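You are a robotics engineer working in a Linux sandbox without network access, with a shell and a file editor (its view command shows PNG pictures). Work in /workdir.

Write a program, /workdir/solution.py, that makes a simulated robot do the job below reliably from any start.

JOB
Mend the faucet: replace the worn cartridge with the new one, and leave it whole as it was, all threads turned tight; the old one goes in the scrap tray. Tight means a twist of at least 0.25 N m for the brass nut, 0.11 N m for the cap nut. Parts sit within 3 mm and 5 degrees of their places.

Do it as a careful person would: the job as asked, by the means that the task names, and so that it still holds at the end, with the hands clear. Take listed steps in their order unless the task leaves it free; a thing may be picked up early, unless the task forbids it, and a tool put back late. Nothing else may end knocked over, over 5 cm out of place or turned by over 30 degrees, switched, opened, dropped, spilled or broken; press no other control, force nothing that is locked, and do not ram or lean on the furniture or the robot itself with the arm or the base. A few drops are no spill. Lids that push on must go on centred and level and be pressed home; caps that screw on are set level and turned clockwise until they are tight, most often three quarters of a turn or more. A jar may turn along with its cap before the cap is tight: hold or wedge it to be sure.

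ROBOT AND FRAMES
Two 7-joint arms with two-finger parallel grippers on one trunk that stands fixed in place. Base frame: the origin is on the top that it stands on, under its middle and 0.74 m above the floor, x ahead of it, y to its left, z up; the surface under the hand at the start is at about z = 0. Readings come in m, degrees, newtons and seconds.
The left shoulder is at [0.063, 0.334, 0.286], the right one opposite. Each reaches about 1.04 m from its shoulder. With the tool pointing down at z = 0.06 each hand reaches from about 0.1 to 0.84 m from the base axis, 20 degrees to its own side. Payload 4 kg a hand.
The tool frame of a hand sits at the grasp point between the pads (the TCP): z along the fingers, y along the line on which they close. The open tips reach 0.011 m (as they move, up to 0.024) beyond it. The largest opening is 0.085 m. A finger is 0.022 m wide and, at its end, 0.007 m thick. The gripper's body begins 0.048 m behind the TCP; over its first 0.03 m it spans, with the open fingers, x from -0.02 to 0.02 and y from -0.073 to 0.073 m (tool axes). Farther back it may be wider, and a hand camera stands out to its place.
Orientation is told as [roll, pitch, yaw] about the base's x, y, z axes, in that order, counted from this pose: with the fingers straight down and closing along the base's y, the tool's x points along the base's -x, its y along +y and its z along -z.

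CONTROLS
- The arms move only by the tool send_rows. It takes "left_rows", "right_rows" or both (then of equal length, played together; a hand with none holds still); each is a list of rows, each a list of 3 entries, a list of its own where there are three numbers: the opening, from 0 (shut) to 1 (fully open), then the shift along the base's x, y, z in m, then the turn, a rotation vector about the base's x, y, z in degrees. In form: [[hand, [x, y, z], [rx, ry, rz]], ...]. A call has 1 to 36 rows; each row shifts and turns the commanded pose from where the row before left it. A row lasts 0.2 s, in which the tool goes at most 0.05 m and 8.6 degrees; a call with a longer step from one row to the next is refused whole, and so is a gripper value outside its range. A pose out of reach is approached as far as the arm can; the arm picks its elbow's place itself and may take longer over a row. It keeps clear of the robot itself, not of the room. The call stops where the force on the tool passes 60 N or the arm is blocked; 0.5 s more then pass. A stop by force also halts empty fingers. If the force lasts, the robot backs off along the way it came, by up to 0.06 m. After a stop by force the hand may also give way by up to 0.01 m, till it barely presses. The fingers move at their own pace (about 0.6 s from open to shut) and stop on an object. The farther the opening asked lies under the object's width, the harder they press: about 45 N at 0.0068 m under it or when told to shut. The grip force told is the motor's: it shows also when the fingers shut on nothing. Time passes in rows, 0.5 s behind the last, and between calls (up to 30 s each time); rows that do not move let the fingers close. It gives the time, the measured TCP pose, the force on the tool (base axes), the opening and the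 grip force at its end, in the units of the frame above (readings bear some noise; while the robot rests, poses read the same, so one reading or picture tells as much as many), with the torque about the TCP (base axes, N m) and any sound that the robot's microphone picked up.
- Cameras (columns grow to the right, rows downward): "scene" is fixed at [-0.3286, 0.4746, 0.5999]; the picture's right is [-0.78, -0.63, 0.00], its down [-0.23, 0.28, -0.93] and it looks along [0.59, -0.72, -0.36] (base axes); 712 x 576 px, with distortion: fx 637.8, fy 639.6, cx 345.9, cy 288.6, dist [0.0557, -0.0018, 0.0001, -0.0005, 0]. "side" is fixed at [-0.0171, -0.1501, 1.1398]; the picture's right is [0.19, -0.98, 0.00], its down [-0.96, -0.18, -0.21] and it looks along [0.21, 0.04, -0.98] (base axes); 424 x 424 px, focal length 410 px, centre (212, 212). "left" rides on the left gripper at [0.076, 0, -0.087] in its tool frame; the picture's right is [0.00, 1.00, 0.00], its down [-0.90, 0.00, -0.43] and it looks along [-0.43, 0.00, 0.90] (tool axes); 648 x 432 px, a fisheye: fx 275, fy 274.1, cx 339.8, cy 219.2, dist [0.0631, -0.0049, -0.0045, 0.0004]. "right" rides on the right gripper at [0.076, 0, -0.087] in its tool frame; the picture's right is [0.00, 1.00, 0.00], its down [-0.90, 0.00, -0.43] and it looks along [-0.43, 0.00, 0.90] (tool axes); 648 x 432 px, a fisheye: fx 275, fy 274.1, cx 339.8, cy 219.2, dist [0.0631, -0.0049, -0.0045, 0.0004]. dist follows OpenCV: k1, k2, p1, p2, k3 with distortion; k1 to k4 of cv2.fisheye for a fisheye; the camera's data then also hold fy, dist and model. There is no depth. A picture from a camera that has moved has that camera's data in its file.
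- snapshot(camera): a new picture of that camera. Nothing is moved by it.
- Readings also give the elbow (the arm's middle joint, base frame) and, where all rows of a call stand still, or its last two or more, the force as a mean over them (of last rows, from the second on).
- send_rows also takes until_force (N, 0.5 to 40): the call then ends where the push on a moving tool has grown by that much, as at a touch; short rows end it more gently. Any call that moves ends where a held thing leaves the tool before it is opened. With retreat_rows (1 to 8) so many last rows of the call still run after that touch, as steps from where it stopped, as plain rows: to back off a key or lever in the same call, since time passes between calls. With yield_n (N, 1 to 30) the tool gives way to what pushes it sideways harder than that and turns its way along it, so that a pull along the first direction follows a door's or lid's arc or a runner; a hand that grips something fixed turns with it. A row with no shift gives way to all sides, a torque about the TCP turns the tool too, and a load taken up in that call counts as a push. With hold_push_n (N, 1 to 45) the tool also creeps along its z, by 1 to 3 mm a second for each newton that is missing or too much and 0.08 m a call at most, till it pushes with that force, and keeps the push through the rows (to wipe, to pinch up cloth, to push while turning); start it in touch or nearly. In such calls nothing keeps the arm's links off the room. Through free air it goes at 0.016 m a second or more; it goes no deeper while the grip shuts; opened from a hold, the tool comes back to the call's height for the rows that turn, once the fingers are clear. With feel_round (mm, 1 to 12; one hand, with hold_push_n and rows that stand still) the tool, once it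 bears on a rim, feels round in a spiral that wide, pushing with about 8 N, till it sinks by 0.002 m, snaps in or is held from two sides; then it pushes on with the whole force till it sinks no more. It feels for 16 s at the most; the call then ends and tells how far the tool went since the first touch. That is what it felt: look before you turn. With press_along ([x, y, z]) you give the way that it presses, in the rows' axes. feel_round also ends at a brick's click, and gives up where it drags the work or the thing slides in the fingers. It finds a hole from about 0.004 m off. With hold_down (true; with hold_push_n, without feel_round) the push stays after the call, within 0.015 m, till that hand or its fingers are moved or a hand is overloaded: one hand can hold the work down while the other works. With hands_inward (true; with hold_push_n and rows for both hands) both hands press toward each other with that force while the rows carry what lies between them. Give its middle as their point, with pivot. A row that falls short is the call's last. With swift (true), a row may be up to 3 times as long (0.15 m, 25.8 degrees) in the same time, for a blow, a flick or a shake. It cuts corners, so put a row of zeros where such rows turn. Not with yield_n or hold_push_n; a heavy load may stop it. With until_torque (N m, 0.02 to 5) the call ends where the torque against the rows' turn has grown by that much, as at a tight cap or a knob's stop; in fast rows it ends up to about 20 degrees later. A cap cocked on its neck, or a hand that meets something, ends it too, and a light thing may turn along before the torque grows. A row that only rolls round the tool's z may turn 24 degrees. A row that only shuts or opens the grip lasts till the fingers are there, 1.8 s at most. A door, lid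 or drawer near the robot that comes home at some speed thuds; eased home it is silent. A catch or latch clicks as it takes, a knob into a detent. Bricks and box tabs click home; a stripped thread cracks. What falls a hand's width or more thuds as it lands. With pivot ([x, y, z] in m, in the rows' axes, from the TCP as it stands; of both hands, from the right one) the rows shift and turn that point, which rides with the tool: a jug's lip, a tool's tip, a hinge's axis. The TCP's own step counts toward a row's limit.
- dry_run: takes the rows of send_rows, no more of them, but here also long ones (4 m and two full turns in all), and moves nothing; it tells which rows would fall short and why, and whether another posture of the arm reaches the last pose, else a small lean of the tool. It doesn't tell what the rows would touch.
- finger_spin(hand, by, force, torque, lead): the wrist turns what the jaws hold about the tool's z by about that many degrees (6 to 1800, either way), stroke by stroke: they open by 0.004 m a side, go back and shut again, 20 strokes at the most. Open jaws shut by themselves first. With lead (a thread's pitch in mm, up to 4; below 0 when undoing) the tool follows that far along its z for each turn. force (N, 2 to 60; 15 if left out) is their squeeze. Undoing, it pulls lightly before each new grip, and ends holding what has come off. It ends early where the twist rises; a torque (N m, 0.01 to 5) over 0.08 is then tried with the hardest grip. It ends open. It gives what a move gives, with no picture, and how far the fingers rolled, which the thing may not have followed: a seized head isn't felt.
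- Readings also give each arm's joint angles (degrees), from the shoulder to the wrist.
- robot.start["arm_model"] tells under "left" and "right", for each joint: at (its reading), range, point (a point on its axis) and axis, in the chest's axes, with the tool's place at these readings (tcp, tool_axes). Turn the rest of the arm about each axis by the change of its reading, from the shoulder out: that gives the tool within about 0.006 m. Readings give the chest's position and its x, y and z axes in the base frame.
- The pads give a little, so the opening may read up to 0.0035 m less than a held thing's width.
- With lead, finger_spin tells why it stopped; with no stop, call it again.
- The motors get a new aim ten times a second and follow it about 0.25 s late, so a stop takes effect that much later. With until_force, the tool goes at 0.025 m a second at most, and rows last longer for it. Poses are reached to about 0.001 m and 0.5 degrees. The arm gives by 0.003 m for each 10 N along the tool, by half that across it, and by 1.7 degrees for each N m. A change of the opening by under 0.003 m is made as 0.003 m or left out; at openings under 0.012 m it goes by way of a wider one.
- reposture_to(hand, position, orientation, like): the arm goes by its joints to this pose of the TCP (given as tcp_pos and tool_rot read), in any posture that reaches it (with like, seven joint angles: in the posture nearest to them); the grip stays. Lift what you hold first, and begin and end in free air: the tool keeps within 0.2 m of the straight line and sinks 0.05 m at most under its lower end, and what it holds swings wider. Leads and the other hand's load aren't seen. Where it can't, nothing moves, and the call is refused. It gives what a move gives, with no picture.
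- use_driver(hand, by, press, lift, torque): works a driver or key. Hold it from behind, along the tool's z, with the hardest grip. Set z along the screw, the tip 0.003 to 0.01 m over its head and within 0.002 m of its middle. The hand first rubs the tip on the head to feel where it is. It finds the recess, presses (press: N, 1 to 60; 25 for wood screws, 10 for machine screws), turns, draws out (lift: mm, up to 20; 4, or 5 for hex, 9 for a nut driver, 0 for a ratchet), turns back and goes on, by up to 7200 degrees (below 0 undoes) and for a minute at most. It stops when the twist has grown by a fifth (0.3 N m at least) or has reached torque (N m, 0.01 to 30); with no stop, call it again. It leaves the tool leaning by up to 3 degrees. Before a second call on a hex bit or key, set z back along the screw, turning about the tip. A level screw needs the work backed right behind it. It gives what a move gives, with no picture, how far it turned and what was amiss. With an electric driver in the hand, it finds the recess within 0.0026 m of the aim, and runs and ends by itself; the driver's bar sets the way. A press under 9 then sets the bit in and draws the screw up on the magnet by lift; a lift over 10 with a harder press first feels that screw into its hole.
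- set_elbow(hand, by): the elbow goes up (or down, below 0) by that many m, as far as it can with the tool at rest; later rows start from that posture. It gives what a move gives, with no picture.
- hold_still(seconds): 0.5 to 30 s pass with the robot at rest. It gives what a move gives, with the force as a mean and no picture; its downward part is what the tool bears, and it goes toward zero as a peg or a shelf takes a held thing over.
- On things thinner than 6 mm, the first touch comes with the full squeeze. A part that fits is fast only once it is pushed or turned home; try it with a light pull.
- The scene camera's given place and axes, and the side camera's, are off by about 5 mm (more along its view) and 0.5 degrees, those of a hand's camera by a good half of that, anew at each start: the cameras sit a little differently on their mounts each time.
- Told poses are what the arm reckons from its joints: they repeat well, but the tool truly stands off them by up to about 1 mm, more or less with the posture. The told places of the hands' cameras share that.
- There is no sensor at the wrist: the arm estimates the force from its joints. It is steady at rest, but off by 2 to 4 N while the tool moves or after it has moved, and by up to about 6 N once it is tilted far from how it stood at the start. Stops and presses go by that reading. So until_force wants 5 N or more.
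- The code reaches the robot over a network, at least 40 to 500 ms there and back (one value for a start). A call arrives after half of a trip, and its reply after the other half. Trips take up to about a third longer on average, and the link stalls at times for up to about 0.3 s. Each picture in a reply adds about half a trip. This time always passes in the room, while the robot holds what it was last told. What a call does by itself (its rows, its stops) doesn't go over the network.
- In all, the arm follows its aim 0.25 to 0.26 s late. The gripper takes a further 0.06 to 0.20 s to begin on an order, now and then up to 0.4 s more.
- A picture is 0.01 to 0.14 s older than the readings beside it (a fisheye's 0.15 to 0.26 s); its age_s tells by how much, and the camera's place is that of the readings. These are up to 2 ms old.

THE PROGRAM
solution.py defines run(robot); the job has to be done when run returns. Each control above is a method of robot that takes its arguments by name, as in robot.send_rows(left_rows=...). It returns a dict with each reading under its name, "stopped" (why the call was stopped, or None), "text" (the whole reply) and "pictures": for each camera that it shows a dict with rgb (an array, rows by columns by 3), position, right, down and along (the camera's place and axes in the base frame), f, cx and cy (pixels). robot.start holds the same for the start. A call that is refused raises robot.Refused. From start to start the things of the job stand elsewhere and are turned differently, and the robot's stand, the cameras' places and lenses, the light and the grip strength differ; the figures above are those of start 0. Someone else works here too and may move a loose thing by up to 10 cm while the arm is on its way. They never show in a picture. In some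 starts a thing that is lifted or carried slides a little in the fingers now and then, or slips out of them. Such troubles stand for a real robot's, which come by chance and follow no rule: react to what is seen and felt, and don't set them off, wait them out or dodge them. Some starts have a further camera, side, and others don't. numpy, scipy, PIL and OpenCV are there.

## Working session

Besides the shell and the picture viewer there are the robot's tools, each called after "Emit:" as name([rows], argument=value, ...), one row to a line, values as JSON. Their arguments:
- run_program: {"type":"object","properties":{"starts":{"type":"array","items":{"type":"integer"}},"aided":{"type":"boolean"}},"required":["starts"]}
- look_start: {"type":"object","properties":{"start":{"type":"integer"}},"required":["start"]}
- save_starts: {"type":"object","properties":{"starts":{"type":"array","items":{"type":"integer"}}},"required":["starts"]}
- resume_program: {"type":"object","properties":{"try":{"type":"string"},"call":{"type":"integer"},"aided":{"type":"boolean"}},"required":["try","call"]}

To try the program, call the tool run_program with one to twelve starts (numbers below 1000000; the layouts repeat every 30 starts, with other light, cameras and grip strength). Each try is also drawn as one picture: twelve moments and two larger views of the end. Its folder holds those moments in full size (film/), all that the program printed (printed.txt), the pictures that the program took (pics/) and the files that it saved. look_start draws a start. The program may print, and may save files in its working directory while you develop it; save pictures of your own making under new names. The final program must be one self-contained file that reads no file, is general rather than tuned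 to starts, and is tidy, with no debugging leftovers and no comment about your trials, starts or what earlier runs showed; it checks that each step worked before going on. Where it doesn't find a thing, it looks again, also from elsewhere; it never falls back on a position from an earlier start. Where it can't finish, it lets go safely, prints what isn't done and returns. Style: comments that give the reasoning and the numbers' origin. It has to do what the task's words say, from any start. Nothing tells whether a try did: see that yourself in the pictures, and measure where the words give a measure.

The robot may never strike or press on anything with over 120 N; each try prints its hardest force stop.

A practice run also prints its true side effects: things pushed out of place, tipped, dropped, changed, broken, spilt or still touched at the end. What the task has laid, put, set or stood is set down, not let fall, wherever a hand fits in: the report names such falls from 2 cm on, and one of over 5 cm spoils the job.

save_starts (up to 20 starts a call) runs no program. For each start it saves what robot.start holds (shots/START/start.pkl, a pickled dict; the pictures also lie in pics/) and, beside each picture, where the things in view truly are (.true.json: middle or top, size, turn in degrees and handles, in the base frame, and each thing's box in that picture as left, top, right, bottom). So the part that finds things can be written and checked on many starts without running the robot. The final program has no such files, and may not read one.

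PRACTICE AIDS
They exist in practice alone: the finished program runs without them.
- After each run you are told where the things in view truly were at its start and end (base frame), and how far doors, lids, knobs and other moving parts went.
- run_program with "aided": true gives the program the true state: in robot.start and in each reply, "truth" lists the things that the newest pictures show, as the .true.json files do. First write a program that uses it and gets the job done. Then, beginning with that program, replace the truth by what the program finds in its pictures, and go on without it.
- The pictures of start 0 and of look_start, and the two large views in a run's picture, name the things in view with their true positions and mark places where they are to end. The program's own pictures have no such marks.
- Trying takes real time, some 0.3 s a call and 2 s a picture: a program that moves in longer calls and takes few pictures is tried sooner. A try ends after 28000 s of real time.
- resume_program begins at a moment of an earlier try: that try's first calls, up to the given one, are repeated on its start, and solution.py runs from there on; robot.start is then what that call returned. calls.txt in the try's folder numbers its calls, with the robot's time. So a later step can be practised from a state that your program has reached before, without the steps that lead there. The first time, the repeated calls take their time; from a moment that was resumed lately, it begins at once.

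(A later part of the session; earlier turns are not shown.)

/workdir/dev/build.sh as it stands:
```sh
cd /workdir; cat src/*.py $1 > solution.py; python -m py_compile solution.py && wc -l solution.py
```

```bash
cd /workdir && sed -n '560,608p;646,744p;771,981p' solution.py
```

```text
    def lines(self, eye):
        """The ends of the straight edges, as seen from the eye."""
        lines = []
        for radius, bottom, top, _ in self.drums[:self.flanks]:
            graze = np.degrees(np.arccos(min(radius / np.hypot(*eye[:2]), 1)))
            for side in (-1, 1):
                foot = turned((bearing(eye) + side * graze) * UP)[:, 0] * radius
                lines.append((foot + bottom * UP, foot + top * UP))
        if self.bar:
            (root, end), sides, levels = np.transpose(self.bar)
            lines += [([root, y, z], [end, y, z]) for y in sides for z in levels]
            lines += [([end, sides[0], z], [end, sides[1], z]) for z in levels]
        return np.array(lines, float)

    def edges(self, view, pose, most=1000):
        """Points on the edges that are turned to the view, and the edges' directions there."""
        eye = placed(np.linalg.inv(pose), view.camera[:3, 3])
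        points, ways = [], []
        for radius, z, x, y in ((*ring, 0, 0)[:4] for ring in self.rings):
            points.append(radius * SPOKES + [x, y, z])
            ways.append(SPOKES[:, [1, 0, 2]] * [-1, 1, 0])
        for start, end in self.lines(eye):
            seen_length = np.linalg.norm(end - start) * np.sin(np.radians(angle_between(end - start, eye)))
            points.append(np.linspace(start, end, int(2.5 + seen_length / 0.0025))[1:-1])
            ways.append(np.tile(unit(end - start), (len(points[-1]), 1)))
        points, ways = (a[::1 + len(a) // most] for a in (np.vstack(points), np.vstack(ways)))
        rays = points[:, None] + RAY_STEPS[:, None] * unit(eye - points)[:, None]
        out, height = np.hypot(rays[..., 0], rays[..., 1]), rays[..., 2]
        inside = ((rays > self.bar[0]) & (rays < self.bar[1])).all(-1) if self.bar else False
        for radius, bottom, top, bore in self.drums:
            inside = inside | (out < radius - 0.0001) & (out >= bore) & (height > bottom) & (height < top)
        return points[~inside.any(1)], ways[~inside.any(1)]


def matches(view, shape, pose, shifts, blur=FINE):
    """How well the shape's edges fit the picture (1 at best) for each of the shifts of its pose."""
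    points, ways = shape.edges(view, pose, most=int(160 / blur))
    fits = view.edge_fit(placed(pose, points) + shifts[:, None], ways @ pose[:3, :3].T, blur)
    return fits.mean(1)


def sought(view, shape, pose, within):
    """The pose shifted, level, to where the shape's edges fit best, and how well they fit there."""
    shifts = grid((within, within), view.pixel_at(pose[:3, 3])).reshape(-1, 3)
    fits = matches(view, shape, pose, shifts)
    return shifted(pose, shifts[fits.argmax()]), fits.max()



# ---------------------------------------------------------------------------
# The faucet and its parts
#
# Sizes were measured with the fingers and the hand's camera. A part's frame
# has its origin in the middle of its foot and z up its axis; the faucet's lies
# on the bench under that axis, with x along spout and handle.
# ---------------------------------------------------------------------------

# Tints are tests on the logarithm of a colour against the bench's: 0.35 is a factor of 1.4.

def black(red, green, blue):
    return (np.maximum(red, np.maximum(green, blue)) < -0.35) & ~bright_red(red, green, blue)


def yellow(red, green, blue):
    return (green - blue > np.maximum(0.3, 0.15 - red / 2)) & (red - green < 0.45)  # brass in shade is a deeper yellow


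def bright_blue(red, green, blue):
    return (blue - red > 0.55) & (blue > -0.55)


def bright_red(red, green, blue):
    return (red - green > 0.65) & (green - blue < 0.3)


def drab(red, green, blue):
    return ~(bright_blue(red, green, blue) | bright_red(red, green, blue))


def colourless(red, green, blue):
    return drab(red, green, blue) & ~(yellow(red, green, blue) & (red > -0.3))  # chrome may mirror dark wood


@dataclass(eq=False)
class Part:
    name: str
    width: float  # where the fingers take it
    height: float
    pinch: float  # the height of the grip's middle above its foot
    low: float  # the fingertips stay this far above its foot
    seat: float  # the height of its foot in the whole faucet
    rest: float  # how far above its seat it rests before it is turned or pressed home
    snag: float  # the highest that its foot is when it can catch on something on the way down
    shape: Shape
    balls: list  # (x, y, z, radius) of balls that stand for its bulk
    tint: object  # its colour
    lies: list  # the turns from upright with which it can come to rest
    lean: int  # let go leaning back so far, some 10 degrees short of toppling, it rights itself
    pitch: float = 0.0  # of its thread
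    tight: float = 0.0  # the twist that its thread needs
    press_gap: float = 0.0  # the gap at which the fingertips press it home

    def grasp(self, yaw, tilt=0.0):
        """The tool's pose in the part's frame."""
        return pinching(self.pinch * UP, self.pinch - self.low, self.width, yaw, tilt)

    def is_round(self, pose):
        """Whether a turn about the vertical leaves it looking the same."""
        return self.shape.bar is None and abs(pose[2, 2]) > 0.99

    def lies_like(self, pose):
        """Its lies with the same side up as at that pose."""
        return [lie for lie in self.lies if abs(lie[2, 2] - pose[2, 2]) < 0.5]

    @property
    def distinct_lies(self):
        """The lies in which it can be told from other things; the dome on its side is just a faint, straight line."""
        return [lie for lie in self.lies if not (self is DOME and lie is ON_SIDE)]

    def grip_across(self, pose):
        """The level line along which the fingers shut on it when it has fallen, and its width there."""
        if abs(pose[2, 1]) > 0.5:  # a lever on its side: only the hub's faces are free
            return pose[:3, 2], self.height
        return pose[:3, 1], 2 * self.radius

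    def resting(self, rotation):
        """Its pose with that turn, on a level top and with its waist over the origin."""
        rise, slope = rotation[2, 2], np.hypot(*rotation[2, :2])
        lowest = min(z * rise - radius * slope for radius, z in self.shape.rings)
        return at_height(frame(-rotation @ self.waist, rotation), -lowest)

    @property
    def radius(self):
        return self.shape.drums[0][0]

    @property
    def waist(self):
        """The middle of its widest drum."""
        return np.mean(self.shape.drums[0][1:3]) * UP


ANY_LIE = UPRIGHT, ON_SIDE, UPSIDE_DOWN = [turned([0, angle, 0]) for angle in (0, -90, -180)]
# A lever is nearly in balance on its hub; it also lies tipped forward, on the end of its handle.
LEVER_LIES = [UPRIGHT, turned([0, 11, 0]), UPSIDE_DOWN] + [turned([0, 7, 0]) @ turned([x, 0, 0]) for x in (-90, 90)]

CARTRIDGE = [(0.0172, 0, 0.044, 0), (0.0126, 0.044, 0.062, 0), (0.0049, 0.062, 0.088, 0), (0.0034, 0.088, 0.099, 0)]
CARTRIDGE_RINGS = [(0.0172, 0), (0.017, 0.0442), (0.0127, 0.0442), (0.0126, 0.062)]

THREAD = 1080  # both nuts have three turns from first bite to seat

# The faucet stands on a slab of 0.22 by 0.14 m with a dark screw in each corner.
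SLAB_TOP = 0.03
SCREWS = np.array([[x, y, SLAB_TOP] for x in (-0.055, 0.135) for y in (-0.055, 0.055)])
SLAB = Shape([(0.028, SLAB_TOP, 0.16, 0), (0.021, 0.16, 0.204, 0)], [(0.004, z, x, y) for x, y, z in SCREWS], flanks=0)
# The cap's foot merges with its own image in the chrome, and the cap hides the lever's hole.
SEATED_CAP = Shape(CAP.shape.drums, CAP.shape.rings[:2], flanks=0)
CAPPED_LEVER = Shape([(0.0135, 0.026, 0.041, 0), *LEVER.shape.drums], [(0.0195, 0.026)], 0, LEVER.shape.bar)

TRAY_HALF, TRAY_RIM, TRAY_FLOOR = (0.065, 0.055), 0.032, 0.004  # half its length and width, and two heights


# ---------------------------------------------------------------------------
# Finding things
# ---------------------------------------------------------------------------

def bench_points(cell, z=0.0):
    """All that the arm can reach of the bench, and a little more."""
    return grid((0.45, 0.72), cell) + [0.35, -0.16, z]


def peak(scores, points):
    """The highest score and its point."""
    return scores.max(), points.reshape(-1, 3)[scores.argmax()]


def find_faucet(views):
    """The faucet's likeliest frame, to about 5 mm, and a score.

    It is where four dark dots lie like the slab's screws, with bare bench all
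    round them and something black at the height of the cap. The score is about
    the share by which the dots are darker than the slab: 0.1 to 0.3.
    """
    cell = 0.002
    points = grid((0.3, 0.5), cell) + [0.32, -0.05, 0]

    def at(image, offset):
        return cv2.warpAffine(image, np.float32([[1, 0, -offset[0] / cell], [0, 1, -offset[1] / cell]]),
                              image.shape[::-1])

    dots, cap, bare = (np.zeros(points.shape[:2], np.float32) for _ in range(3))
    for view in views:
        level = points + SLAB_TOP * UP
        grey = cv2.GaussianBlur(sampled(view.rgb.mean(-1), view.project(level)) + 5, (0, 0), 0.8)
        around = np.sort([at(grey, offset) for offset in circle(0.009, 12)], 0)[1]
        darker = np.clip(1 - grey / (around + 1), 0, 0.4) * view.shows(level)
        dots += ndimage.gaussian_filter(ndimage.maximum_filter(darker, 4), 1) / len(views)
        dark = ndimage.minimum_filter(view.tinted(black, points + 0.2 * UP), 5)
        cap += ndimage.maximum_filter(dark, 7) / len(views)
        bare = np.maximum(bare, sampled(view.bare, view.project(points)) * view.shows(points))
    margin = [[0.04 + 0.15 * x, 0.11 * y, 0] for x in (-1, 0, 1) for y in (-1, 0, 1) if x or y]
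    found = []
    for yaw in range(0, 360, 2):
        turn = turned(yaw * UP)
        screws = np.mean([np.sqrt(at(dots, turn @ screw)) for screw in SCREWS], 0) ** 2
        free = np.mean([at(bare, turn @ spot) for spot in margin], 0)
        found.append((*peak(screws * np.sqrt(cap) * free * (1 - bare), points), turn))
    score, position, turn = max(found, key=first)
    return frame(position, turn), score


def calibrate(views, faucet):
    """Sets the views' camera mount right and returns the faucet's exact frame, or None.

    The views go round the faucet. A wrong mount makes screws and cap wander
    with the hand; with the right one they stand still.
    """
    mount, marks = views[0].mount, []
    for view in views:
        slab, _ = max((sought(view, SLAB, moved(faucet, [0, 0, 0, 0, 0, yaw]), 0.016) for yaw in range(-4, 5)),
                      key=second)
        cap, _ = sought(view, SEATED_CAP, shifted(faucet, CAP.seat * UP), 0.016)
        marks.append(view.project(np.vstack([placed(slab, SCREWS), placed(cap, CAP.height * UP)])))
    # The mount is off by some 3 mm, more along its view, and half a degree; the rough frame by 10 mm and 3 degrees.
    spread = np.array([0.003, 0.003, 0.005, 0.5, 0.5, 0.5, 0.01, 0.01, 3])

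    def slab_frame(numbers):
        return moved(faucet, [numbers[6], numbers[7], 0, 0, 0, numbers[8]])

    def misses(numbers):
        points = placed(slab_frame(numbers), np.vstack([SCREWS, (CAP.seat + CAP.height) * UP]))
        pixels = [view.remounted(numbers[:6]).project(points) for view in views]
        return np.r_[np.subtract(pixels, marks).ravel(), numbers / spread]

    numbers = least_squares(misses, np.zeros(9), x_scale=spread, loss="cauchy", f_scale=1.5).x
    mount[:], faucet = moved(mount, numbers[:6]), slab_frame(numbers)

    # The arm's idea of upright is a little off, so the top gets a place of its own: that is where the work is.
    def top_frame(numbers):
        return slab_frame(numbers) @ frame([numbers[9], numbers[10], 0])

    def scene(numbers):
        top = top_frame(numbers)
        return [(view.remounted(numbers[:6]), shape, pose) for view in views for shape, pose in (
            (SLAB, slab_frame(numbers)), (SEATED_CAP, shifted(top, CAP.seat * UP)),
            (CAPPED_LEVER, shifted(top, LEVER.seat * UP)))]

    numbers, shares = align(scene, [*spread, 0.001, 0.001], (3, 2, 1.5, 1.5))
    mount[:] = moved(mount, numbers[:6])
    return top_frame(numbers) if np.reshape(shares, (-1, 3)).mean(0).min() > 0.3 else None


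def find_tray(views):
    """The frame of the red rectangle of the tray's size, or None. Part of it may be hidden, so 30 % of it will do."""
    cell = 0.004
    points = bench_points(cell, TRAY_RIM)
    red = np.sum([view.tinted(bright_red, points) for view in views], 0)
    shown = np.sum([view.shows(points) for view in views], 0)
    share = (red / np.maximum(shown, min(len(views), 2))).astype(np.float32)
    found = []
    for yaw in range(0, 180, 6):
        outside = (np.abs(grid((0.11, 0.11), cell) @ turned(yaw * UP))[..., :2] - TRAY_HALF).max(-1)
        pattern = ((outside < 0) - 0.5 * ((outside > 0.008) & (outside < 0.03))) / (outside < 0).sum()
        found.append((*peak(cv2.filter2D(share, -1, pattern), points), turned(yaw * UP)))
    score, position, turn = max(found, key=first)
    return at_height(frame(position, turn), 0) if score > 0.3 else None


def find_blue(views):
    """Roughly where the new cartridge's blue body stands, or None."""
    points = bench_points(0.004, 0.025)
    blue = np.sum([view.tinted(bright_blue, points) for view in views], 0) / len(views)
    score, position = peak(ndimage.gaussian_filter(blue, 2), points)
    return at_height(frame(position), 0) if score > 0.15 else None


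def settled(view, part, pose):
    """Refines a rough pose of a part that rests on something level; also scores it, with 1 at best.

    The score is the mean of how many of its edges are found and of how well they run along the picture's.
    """
    def posed(numbers):
        return shifted(spun(pose, numbers[2], placed(pose, part.waist)), [numbers[0], numbers[1], 0])

    numbers, (share,) = align(lambda numbers: [(view, part.shape, posed(numbers))], (0.003, 0.003, 3),
                              (4, 2.5, 1.5, 1.5))
    return posed(numbers), (share + matches(view, part.shape, posed(numbers), np.zeros((1, 3)))[0]) / 2


def confirmed(view, part, pose, score):
    """Holds a fit against a view from another side; returns the mean of the two fits.

    The arm's errors set them up to 2 mm apart. More than that means a wrong height, and so a wrong lie.
    """
    other, other_score = settled(view, part, sought(view, part.shape, pose, 0.003)[0])
    apart = placed(other, part.waist) - placed(pose, part.waist)
    return shifted(pose, apart / 2), (score + other_score) / 2 - 30 * max(np.linalg.norm(apart) - 0.002, 0)


def turns_of(part, pose, step):
    """The pose turned about the vertical, in steps that move no point of the part by more than a length."""
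    if part.is_round(pose):
        return [pose]
    waist = placed(pose, part.waist)
    extent = max(np.linalg.norm(ball[:2] - waist[:2]) + ball[3] for ball in carried(pose, part.balls))
    return [spun(pose, angle, waist) for angle in np.arange(0, 360, np.degrees(step / extent))]


def guesses(view, part, lie, points):
    """The three likeliest rough poses of a part that lies in that way, with its waist over one of the points."""
    # Within a patch of 0.1 m on one level, the camera sees much the same edges of it.
    patches = np.floor((points - points.min(0)) / [0.1, 0.1, 0.001]) @ [1, 1e2, 1e4]
    found, best = [], []
    for patch in (points[patches == number] for number in np.unique(patches)):
        centre = patch.mean(0)
        for turn in turns_of(part, shifted(part.resting(lie), centre), 4 * view.pixel_at(centre)):
            bulk = carried(turn, part.balls)[:, :3] + (patch - centre)[:, None]
            shifts = (patch - centre)[view.is_bare(bulk).mean(1) < 0.3]
            if len(shifts):
                fits = matches(view, part.shape, turn, shifts, COARSE)
                found += [(fits[k], shifted(turn, shifts[k])) for k in np.argsort(-fits)[:20]]
    for _, pose in sorted(found, key=first, reverse=True):
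        if len(best) < 3 and all(level_distance(pose, other) > 0.008 for other in best):
            best.append(pose)
    return best


def is_new(view, pose):
    """Whether the cartridge at a pose is the new one. Both have the same outline, but half of its body looks blue."""
    body = placed(pose, np.vstack([circle(0.016, 12) + z * UP for z in (0.02, 0.03, 0.04)]))
    return view.tinted(bright_blue, body).mean() > 0.25


def find_loose(views, part, lies, points):
    """The likeliest pose of a part that rests on one of the points in one of the lies, and its score."""
    view = views[0]
    body = points[:, None] + circle(0.8 * part.radius, 8) + 0.015 * UP
    points = points[(view.tinted(part.tint, body) & ~view.is_bare(body)).mean(1) > 0.2]
    if not len(points):
        return None, 0.0
    found = [settled(view, part, sought(view, part.shape, pose, 3 * view.pixel_at(pose[:3, 3]))[0])
             for lie in lies for pose in guesses(view, part, lie, points)]
    found = [(pose, score) for pose, score in found if not (part is WORN and is_new(view, pose))]
    for other in views[1:]:
        found = [confirmed(other, part, *fit) for fit in found]
    return max(found, key=second, default=(None, 0.0))


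def find_on_faucet(view, part, faucet):
    """The likeliest pose of a part on the faucet's axis, home or caught higher up, and its score."""
    home = shifted(faucet, part.seat * UP)
    rises = np.arange(0, part.snag - part.seat, 0.001)[:, None] * UP
    turns = [spun(home, angle, home[:3, 3]) for angle in np.arange(0, 360, 1.5 if part is LEVER else 360)]
    fits = np.array([matches(view, part.shape, turn, rises) for turn in turns])
    turn, rise = np.unravel_index(fits.argmax(), fits.shape)
    pose, score = settled(view, part, shifted(turns[turn], rises[rise]))
    return pose, score * (level_distance(pose, home) < 0.003)
```

```bash
cd /workdir && sh dev/build.sh && python dev/unused.py; awk 'length>120' solution.py; diff bak/solution_032.py solution.py; cp solution.py bak/solution_033.py; cp -r src bak/src_033; df -h /workdir | tail -1
```

```text
1875 solution.py
unused run 1861
local bright_blue green
994a995,996
>     # A fit reaches some 3 mm or 5 degrees from its start, and a part can slide till the pads are at its top.
>     drops = [0.003 * k for k in range(-2, 7) if 0.003 * k < part.height - part.low]
996c998
<     for drop, swing in ((0, 0), (0.003, 0), (-0.003, 0), (0.006, 0), (0, 5), (0, -5), (0, 10), (0, -10)):
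---
>     for drop, swing in [(drop, 0) for drop in drops] + [(0, swing) for swing in (-10, -5, 5, 10)]:
1000c1002,1003
<         found.append((share - 0.03 * bool(drop or swing), posed(start + numbers)))
---
>         doubt = 0.03 * bool(drop or swing) + 2 * abs(drop)  # of two equal fits, the smaller move is the likelier
>         found.append((share - doubt, posed(start + numbers)))
/dev/vda        252G  7.4G   74G  10% /
```

Emit:
run_program(starts=[136,137,138,139,140,141,142,143,144,145,146,147])

```text
start 136: the program ran to its end; ended at 714 s after 279 calls; force stops 0; side effects: none; picture: runs/033_start136/film.png
truly, at the start (base frame, m): new cartridge middle [0.169, -0.16, 0.05], turned 118.0 degrees; trim dome middle [0.225, -0.05, 0.145], turned -90.0 degrees; faucet lever middle [0.225, -0.012, 0.176], turned -90.0 degrees; cap nut middle [0.225, -0.05, 0.197], turned -90.0 degrees; scrap top [0.301, -0.235, 0.004], turned -59.0 degrees; leaflet middle [0.477, 0.281, 0.133], turned -93.0 degrees; supply hose carton middle [0.6, -0.32, 0.038], turned -85.0 degrees
truly, at the end (base frame, m): new cartridge middle [0.225, -0.05, 0.148], turned 118.0 degrees; trim dome middle [0.225, -0.05, 0.145], turned -90.0 degrees; faucet lever middle [0.226, -0.013, 0.176], turned -91.0 degrees; cap nut middle [0.225, -0.05, 0.197], turned -26.0 degrees; worn cartridge middle [0.302, -0.233, 0.054], turned -134.0 degrees; scrap top [0.301, -0.235, 0.004], turned -59.0 degrees; scrap tray middle [0.301, -0.235, 0.016], turned -59.0 degrees; leaflet middle [0.477, 0.281, 0.133], turned -93.0 degrees
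The faucet is mended.

start 137: the program ran to its end; ended at 640 s after 276 calls; force stops 0; side effects: none; picture: runs/033_start137/film.png
truly, at the start (base frame, m): new cartridge middle [0.28, -0.317, 0.05], turned -168.0 degrees; trim dome middle [0.325, -0.1, 0.145], turned -90.0 degrees; faucet lever middle [0.325, -0.062, 0.176], turned -90.0 degrees; cap nut middle [0.325, -0.1, 0.197], turned -90.0 degrees; scrap top [0.5, -0.31, 0.004], turned -61.0 degrees; scrap tray middle [0.5, -0.31, 0.016], turned -61.0 degrees; supply hose carton middle [0.7, -0.37, 0.038], turned -85.0 degrees; leaflet middle [0.622, 0.244, 0.133], turned -75.0 degrees
truly, at the end (base frame, m): new cartridge middle [0.325, -0.1, 0.148], turned -124.0 degrees; trim dome middle [0.325, -0.1, 0.145], turned -87.0 degrees; faucet lever middle [0.326, -0.063, 0.176], turned -92.0 degrees; cap nut middle [0.325, -0.1, 0.197], turned -17.0 degrees; worn cartridge middle [0.497, -0.304, 0.054], turned -136.0 degrees; scrap top [0.5, -0.31, 0.004], turned -61.0 degrees; scrap tray middle [0.5, -0.31, 0.016], turned -61.0 degrees
The faucet is mended.

start 138: the program ran to its end; ended at 618 s after 273 calls; force stops 0; side effects: none; picture: runs/033_start138/film.png
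truly, at the start (base frame, m): new cartridge middle [0.414, -0.077, 0.05], turned 104.0 degrees; trim dome middle [0.275, -0.05, 0.145], turned -90.0 degrees; faucet lever middle [0.275, -0.012, 0.176], turned -90.0 degrees; cap nut middle [0.275, -0.05, 0.197], turned -90.0 degrees; scrap top [0.232, -0.322, 0.004], turned -102.0 degrees; leaflet middle [0.612, 0.212, 0.133], turned -101.0 degrees; scrap tray middle [0.232, -0.322, 0.016], turned -102.0 degrees
truly, at the end (base frame, m): new cartridge middle [0.275, -0.05, 0.148], turned 119.0 degrees; trim dome middle [0.275, -0.05, 0.145], turned -106.0 degrees; faucet lever middle [0.275, -0.013, 0.176], turned -91.0 degrees; cap nut middle [0.275, -0.05, 0.197], turned -28.0 degrees; worn cartridge middle [0.234, -0.316, 0.054], turned 139.0 degrees; scrap top [0.232, -0.322, 0.004], turned -102.0 degrees; scrap tray middle [0.232, -0.322, 0.016], turned -102.0 degrees
The faucet is mended.

start 139: the program ran to its end; ended at 788 s after 311 calls; force stops 0; side effects: none; picture: runs/033_start139/film.png
truly, at the start (base frame, m): new cartridge middle [0.175, 0.028, 0.05], turned -162.0 degrees; trim dome middle [0.325, 0.1, 0.145], turned -90.0 degrees; faucet lever middle [0.325, 0.138, 0.176], turned -90.0 degrees; cap nut middle [0.325, 0.1, 0.197], turned -90.0 degrees; scrap top [0.473, -0.135, 0.004], turned -109.0 degrees; leaflet middle [0.655, 0.477, 0.133], turned -85.0 degrees; scrap tray middle [0.473, -0.135, 0.016], turned -109.0 degrees
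truly, at the end (base frame, m): new cartridge middle [0.325, 0.1, 0.148], turned -178.0 degrees; trim dome middle [0.325, 0.1, 0.145], turned -89.0 degrees; faucet lever middle [0.325, 0.137, 0.176], turned -91.0 degrees; cap nut middle [0.325, 0.1, 0.197], turned -18.0 degrees; worn cartridge middle [0.474, -0.133, 0.054], turned -116.0 degrees; scrap top [0.473, -0.135, 0.004], turned -109.0 degrees; scrap tray middle [0.473, -0.135, 0.016], turned -109.0 degrees
brass nut: it slipped out of the fingers
The faucet is mended.

start 140: the program ran to its end; ended at 804 s after 300 calls; force stops 0; side effects: none; picture: runs/033_start140/film.png
truly, at the start (base frame, m): new cartridge middle [0.199, 0.061, 0.05], turned -113.0 degrees; trim dome middle [0.325, 0.1, 0.145], turned -90.0 degrees; faucet lever middle [0.325, 0.138, 0.176], turned -90.0 degrees; cap nut middle [0.325, 0.1, 0.197], turned -90.0 degrees; scrap top [0.423, -0.137, 0.004], turned -80.0 degrees; scrap tray middle [0.423, -0.137, 0.016], turned -80.0 degrees
truly, at the end (base frame, m): new cartridge middle [0.325, 0.1, 0.148], turned -128.0 degrees; trim dome middle [0.325, 0.1, 0.145], turned -120.0 degrees; faucet lever middle [0.324, 0.137, 0.176], turned -88.0 degrees; cap nut middle [0.325, 0.1, 0.197], turned -26.0 degrees; worn cartridge middle [0.423, -0.131, 0.054], turned -120.0 degrees; scrap top [0.425, -0.137, 0.004], turned -81.0 degrees; scrap tray middle [0.425, -0.137, 0.016], turned -81.0 degrees; leaflet middle [0.644, 0.282, 0.133], turned -74.0 degrees
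brass nut: it slipped out of the fingers
The faucet is mended.

start 141: the program ran to its end; ended at 858 s after 354 calls; force stops 0; side effects: none; picture: runs/033_start141/film.png
truly, at the start (base frame, m): new cartridge middle [0.174, -0.051, 0.05], turned 8.0 degrees; trim dome middle [0.275, 0.05, 0.145], turned -90.0 degrees; faucet lever middle [0.275, 0.088, 0.176], turned -90.0 degrees; cap nut middle [0.275, 0.05, 0.197], turned -90.0 degrees; scrap top [0.4, -0.104, 0.004], turned -78.0 degrees; leaflet middle [0.543, 0.303, 0.133], turned -82.0 degrees; scrap tray middle [0.4, -0.104, 0.016], turned -78.0 degrees
truly, at the end (base frame, m): new cartridge middle [0.275, 0.05, 0.148], turned 8.0 degrees; trim dome middle [0.275, 0.05, 0.145], turned -179.0 degrees; faucet lever middle [0.275, 0.087, 0.176], turned -89.0 degrees; cap nut middle [0.275, 0.05, 0.197], turned -24.0 degrees; worn cartridge middle [0.398, -0.104, 0.054], turned -119.0 degrees; scrap top [0.4, -0.104, 0.004], turned -79.0 degrees; scrap tray middle [0.4, -0.104, 0.016], turned -79.0 degrees; leaflet middle [0.543, 0.303, 0.133], turned -82.0 degrees
lever: it slipped out of the fingers
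The faucet is mended.

start 142: the program ran to its end; ended at 636 s after 281 calls; force stops 0; side effects: none; picture: runs/033_start142/film.png
truly, at the start (base frame, m): new cartridge middle [0.055, -0.111, 0.05], turned 178.0 degrees; trim dome middle [0.275, 0.05, 0.145], turned -90.0 degrees; faucet lever middle [0.275, 0.088, 0.176], turned -90.0 degrees; cap nut middle [0.275, 0.05, 0.197], turned -90.0 degrees; scrap top [0.423, -0.043, 0.004], turned 173.0 degrees; scrap tray middle [0.423, -0.043, 0.016], turned 173.0 degrees
truly, at the end (base frame, m): new cartridge middle [0.275, 0.05, 0.148], turned 147.0 degrees; trim dome middle [0.275, 0.05, 0.145], turned -119.0 degrees; faucet lever middle [0.276, 0.087, 0.176], turned -92.0 degrees; cap nut middle [0.275, 0.05, 0.197], turned -26.0 degrees; worn cartridge middle [0.421, -0.043, 0.054], turned -111.0 degrees; scrap top [0.423, -0.043, 0.004], turned 173.0 degrees; scrap tray middle [0.423, -0.043, 0.016], turned 173.0 degrees
The faucet is mended.

start 143: the program ran to its end; ended at 702 s after 319 calls; force stops 0; side effects: none; picture: runs/033_start143/film.png
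truly, at the start (base frame, m): new cartridge middle [0.267, -0.173, 0.05], turned -94.0 degrees; trim dome middle [0.275, -0.05, 0.145], turned -90.0 degrees; faucet lever middle [0.275, -0.012, 0.176], turned -90.0 degrees; cap nut middle [0.275, -0.05, 0.197], turned -90.0 degrees; scrap top [0.328, -0.302, 0.004], turned -96.0 degrees; leaflet middle [0.512, 0.096, 0.133], turned -99.0 degrees; scrap tray middle [0.328, -0.302, 0.016], turned -96.0 degrees; supply hose carton middle [0.65, -0.32, 0.038], turned -85.0 degrees
truly, at the end (base frame, m): new cartridge middle [0.275, -0.05, 0.148], turned -79.0 degrees; trim dome middle [0.275, -0.05, 0.145], turned -117.0 degrees; faucet lever middle [0.275, -0.013, 0.176], turned -89.0 degrees; cap nut middle [0.275, -0.05, 0.197], turned -29.0 degrees; worn cartridge middle [0.328, -0.296, 0.054], turned -133.0 degrees; scrap top [0.328, -0.302, 0.004], turned -96.0 degrees; leaflet middle [0.512, 0.096, 0.133], turned -99.0 degrees; scrap tray middle [0.328, -0.302, 0.016], turned -96.0 degrees
The faucet is mended.

start 144: the program ran to its end; ended at 733 s after 310 calls; force stops 0; side effects: none; picture: runs/033_start144/film.png
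truly, at the start (base frame, m): new cartridge middle [0.124, -0.071, 0.05], turned 59.0 degrees; trim dome middle [0.275, -0.1, 0.145], turned -90.0 degrees; faucet lever middle [0.275, -0.062, 0.176], turned -90.0 degrees; cap nut middle [0.275, -0.1, 0.197], turned -90.0 degrees; scrap top [0.381, -0.274, 0.004], turned -87.0 degrees; scrap tray middle [0.381, -0.274, 0.016], turned -87.0 degrees; leaflet middle [0.56, 0.165, 0.133], turned -71.0 degrees
truly, at the end (base frame, m): new cartridge middle [0.275, -0.1, 0.148], turned 29.0 degrees; trim dome middle [0.275, -0.1, 0.145], turned -90.0 degrees; faucet lever middle [0.276, -0.063, 0.176], turned -92.0 degrees; cap nut middle [0.275, -0.1, 0.197], turned -50.0 degrees; worn cartridge middle [0.383, -0.272, 0.054], turned -120.0 degrees; scrap top [0.381, -0.274, 0.004], turned -87.0 degrees; scrap tray middle [0.381, -0.274, 0.016], turned -87.0 degrees
The faucet is mended.

start 145: the program ran to its end; ended at 623 s after 285 calls; force stops 0; side effects: none; picture: runs/033_start145/film.png
truly, at the start (base frame, m): new cartridge middle [0.216, -0.129, 0.05], turned 89.0 degrees; trim dome middle [0.325, 0.1, 0.145], turned -90.0 degrees; faucet lever middle [0.325, 0.138, 0.176], turned -90.0 degrees; cap nut middle [0.325, 0.1, 0.197], turned -90.0 degrees; scrap top [0.468, -0.078, 0.004], turned -57.0 degrees; leaflet middle [0.586, 0.269, 0.133], turned -103.0 degrees
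truly, at the end (base frame, m): new cartridge middle [0.325, 0.1, 0.148], turned 88.0 degrees; trim dome middle [0.325, 0.1, 0.145], turned -105.0 degrees; faucet lever middle [0.325, 0.138, 0.176], turned -90.0 degrees; cap nut middle [0.325, 0.1, 0.197], turned -27.0 degrees; worn cartridge middle [0.467, -0.076, 0.054], turned -119.0 degrees; scrap top [0.468, -0.078, 0.004], turned -57.0 degrees; leaflet middle [0.586, 0.269, 0.133], turned -103.0 degrees; scrap tray middle [0.468, -0.078, 0.016], turned -57.0 degrees
The faucet is mended.

start 146: the program ran to its end; ended at 631 s after 274 calls; force stops 0; side effects: none; picture: runs/033_start146/film.png
truly, at the start (base frame, m): new cartridge middle [0.215, -0.468, 0.05], turned -32.0 degrees; trim dome middle [0.275, -0.2, 0.145], turned -90.0 degrees; faucet lever middle [0.275, -0.162, 0.176], turned -90.0 degrees; cap nut middle [0.275, -0.2, 0.197], turned -90.0 degrees; scrap top [0.416, -0.339, 0.004], turned -120.0 degrees; leaflet middle [0.615, 0.121, 0.133], turned -96.0 degrees; scrap tray middle [0.416, -0.339, 0.016], turned -120.0 degrees; supply hose carton middle [0.65, -0.47, 0.038], turned -85.0 degrees
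truly, at the end (base frame, m): new cartridge middle [0.275, -0.2, 0.148], turned 43.0 degrees; trim dome middle [0.275, -0.2, 0.145], turned -93.0 degrees; faucet lever middle [0.275, -0.162, 0.176], turned -90.0 degrees; cap nut middle [0.275, -0.2, 0.197], turned -9.0 degrees; worn cartridge middle [0.418, -0.336, 0.054], turned -120.0 degrees; scrap top [0.416, -0.339, 0.004], turned -120.0 degrees; scrap tray middle [0.416, -0.339, 0.016], turned -120.0 degrees
The faucet is mended.

start 147: the program ran to its end; ended at 657 s after 299 calls; force stops 0; side effects: none; picture: runs/033_start147/film.png
truly, at the start (base frame, m): new cartridge middle [0.187, -0.27, 0.05], turned -40.0 degrees; trim dome middle [0.225, -0.1, 0.145], turned -90.0 degrees; faucet lever middle [0.225, -0.062, 0.176], turned -90.0 degrees; cap nut middle [0.225, -0.1, 0.197], turned -90.0 degrees; scrap top [0.23, -0.392, 0.004], turned -91.0 degrees; scrap tray middle [0.23, -0.392, 0.016], turned -91.0 degrees
truly, at the end (base frame, m): new cartridge middle [0.225, -0.1, 0.148], turned -11.0 degrees; trim dome middle [0.225, -0.1, 0.145], turned -91.0 degrees; faucet lever middle [0.225, -0.062, 0.176], turned -90.0 degrees; cap nut middle [0.225, -0.1, 0.197], turned -40.0 degrees; worn cartridge middle [0.229, -0.384, 0.054], turned 121.0 degrees; scrap top [0.23, -0.392, 0.004], turned -91.0 degrees; scrap tray middle [0.23, -0.392, 0.016], turned -91.0 degrees; leaflet middle [0.493, 0.278, 0.133], turned -104.0 degrees
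The faucet is mended.
```

View /workdir/runs/033_start141/film.png

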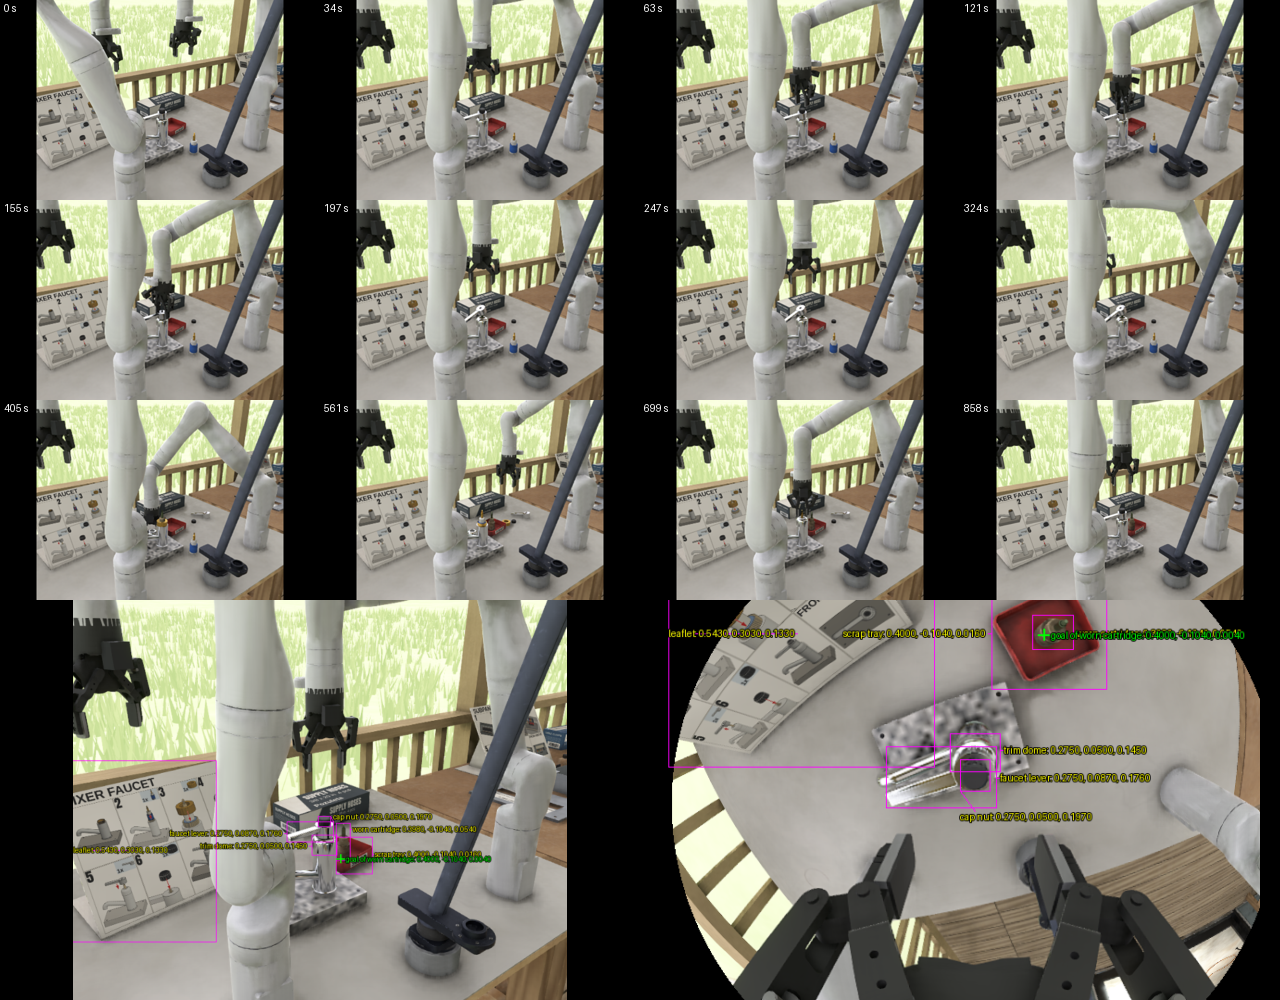

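View /workdir/runs/033_start140/film.png

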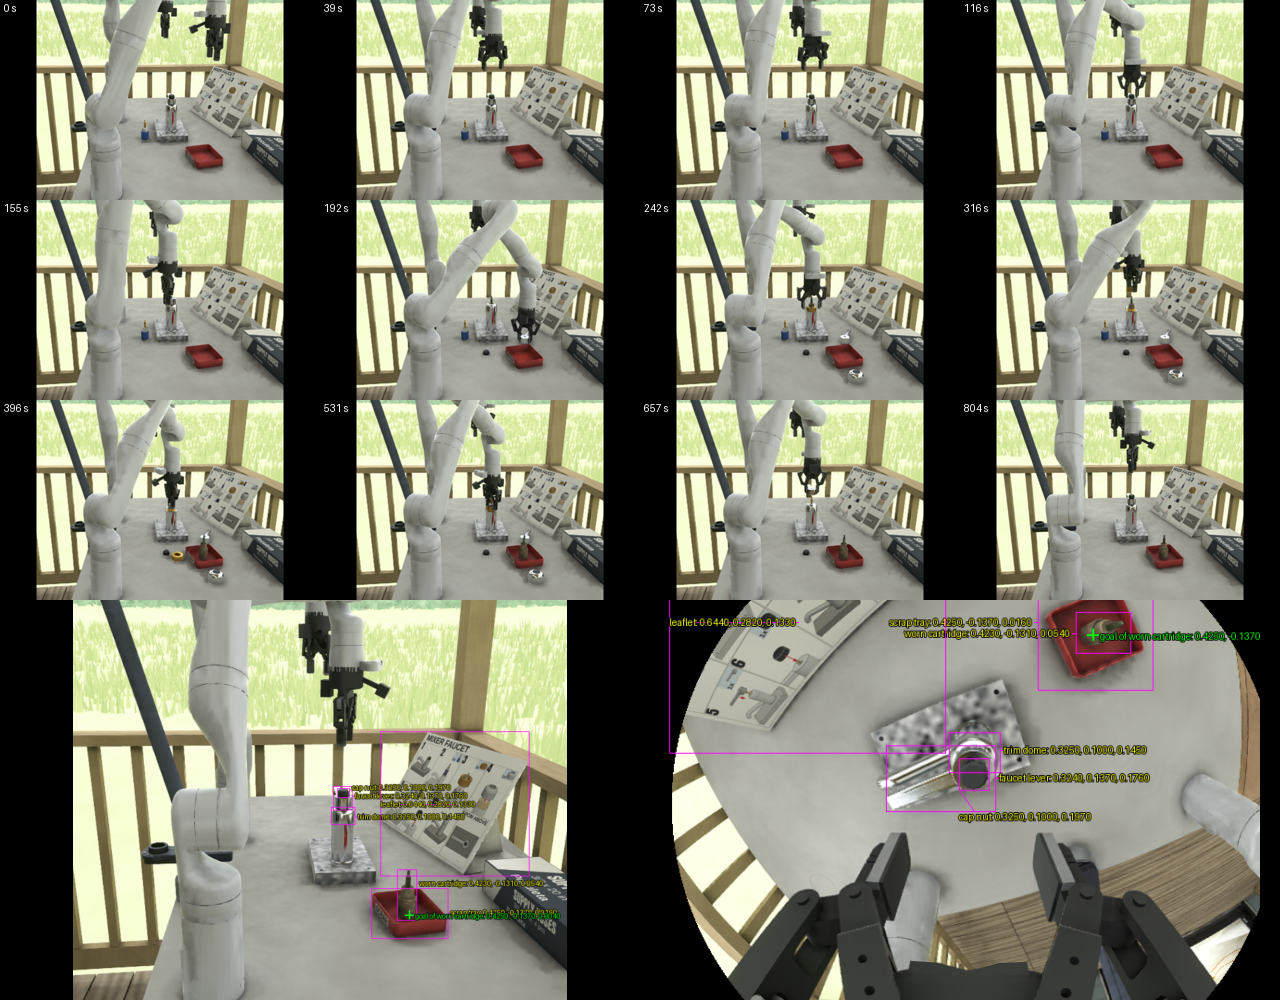

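View /workdir/runs/033_start139/film.png

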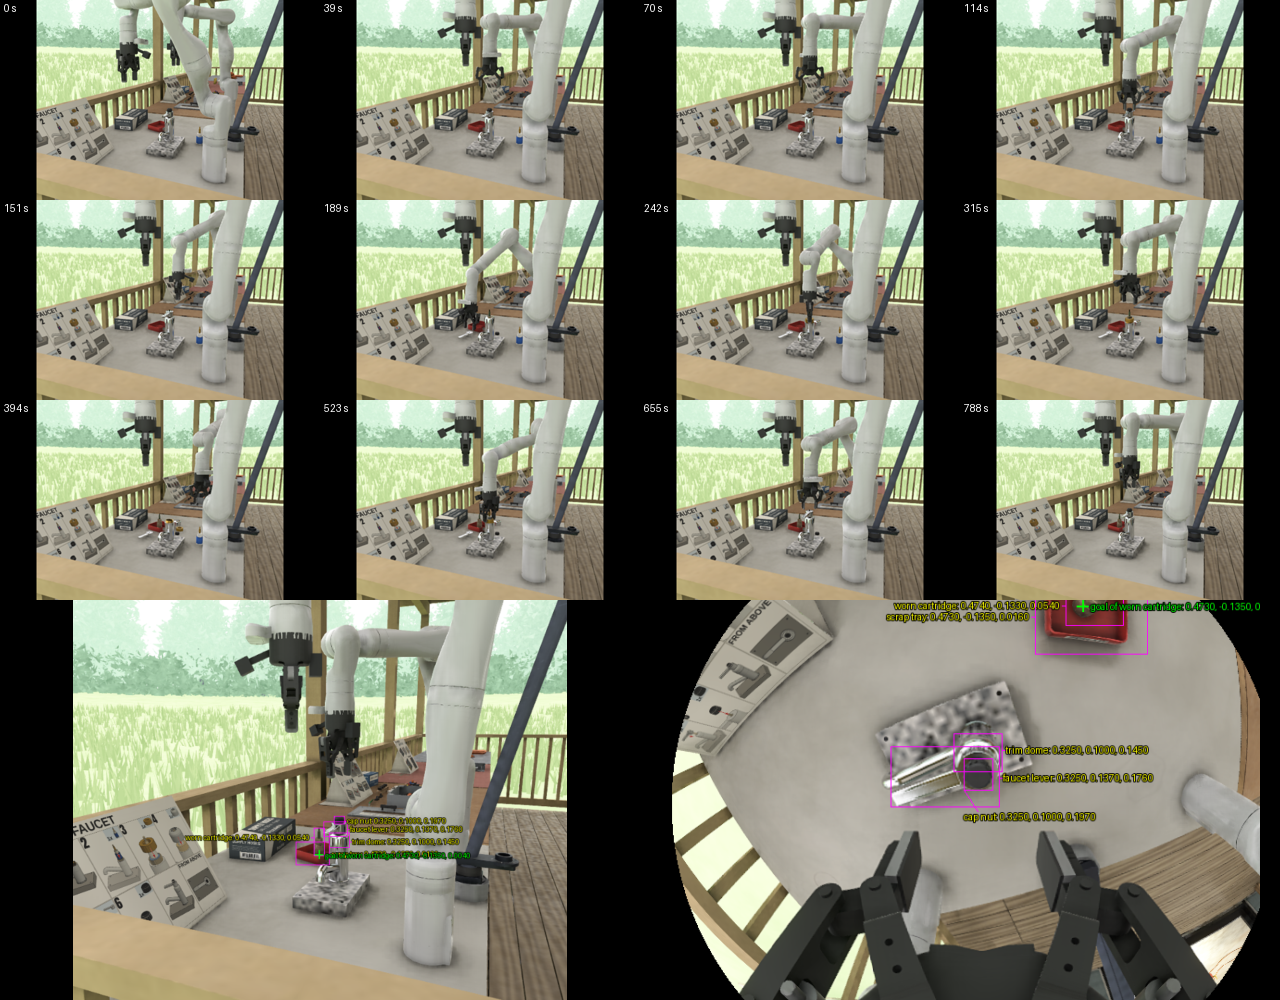

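```bash
cd /workdir && cmp solution.py runs/033_start147/solution.py && cmp solution.py bak/solution_033.py && echo "tested file is the final file"; grep -nE "open\(|pickle|truth|imwrite|imread|import os|start [0-9]" solution.py; echo "grep done"
```

```text
tested file is the final file
grep done
```

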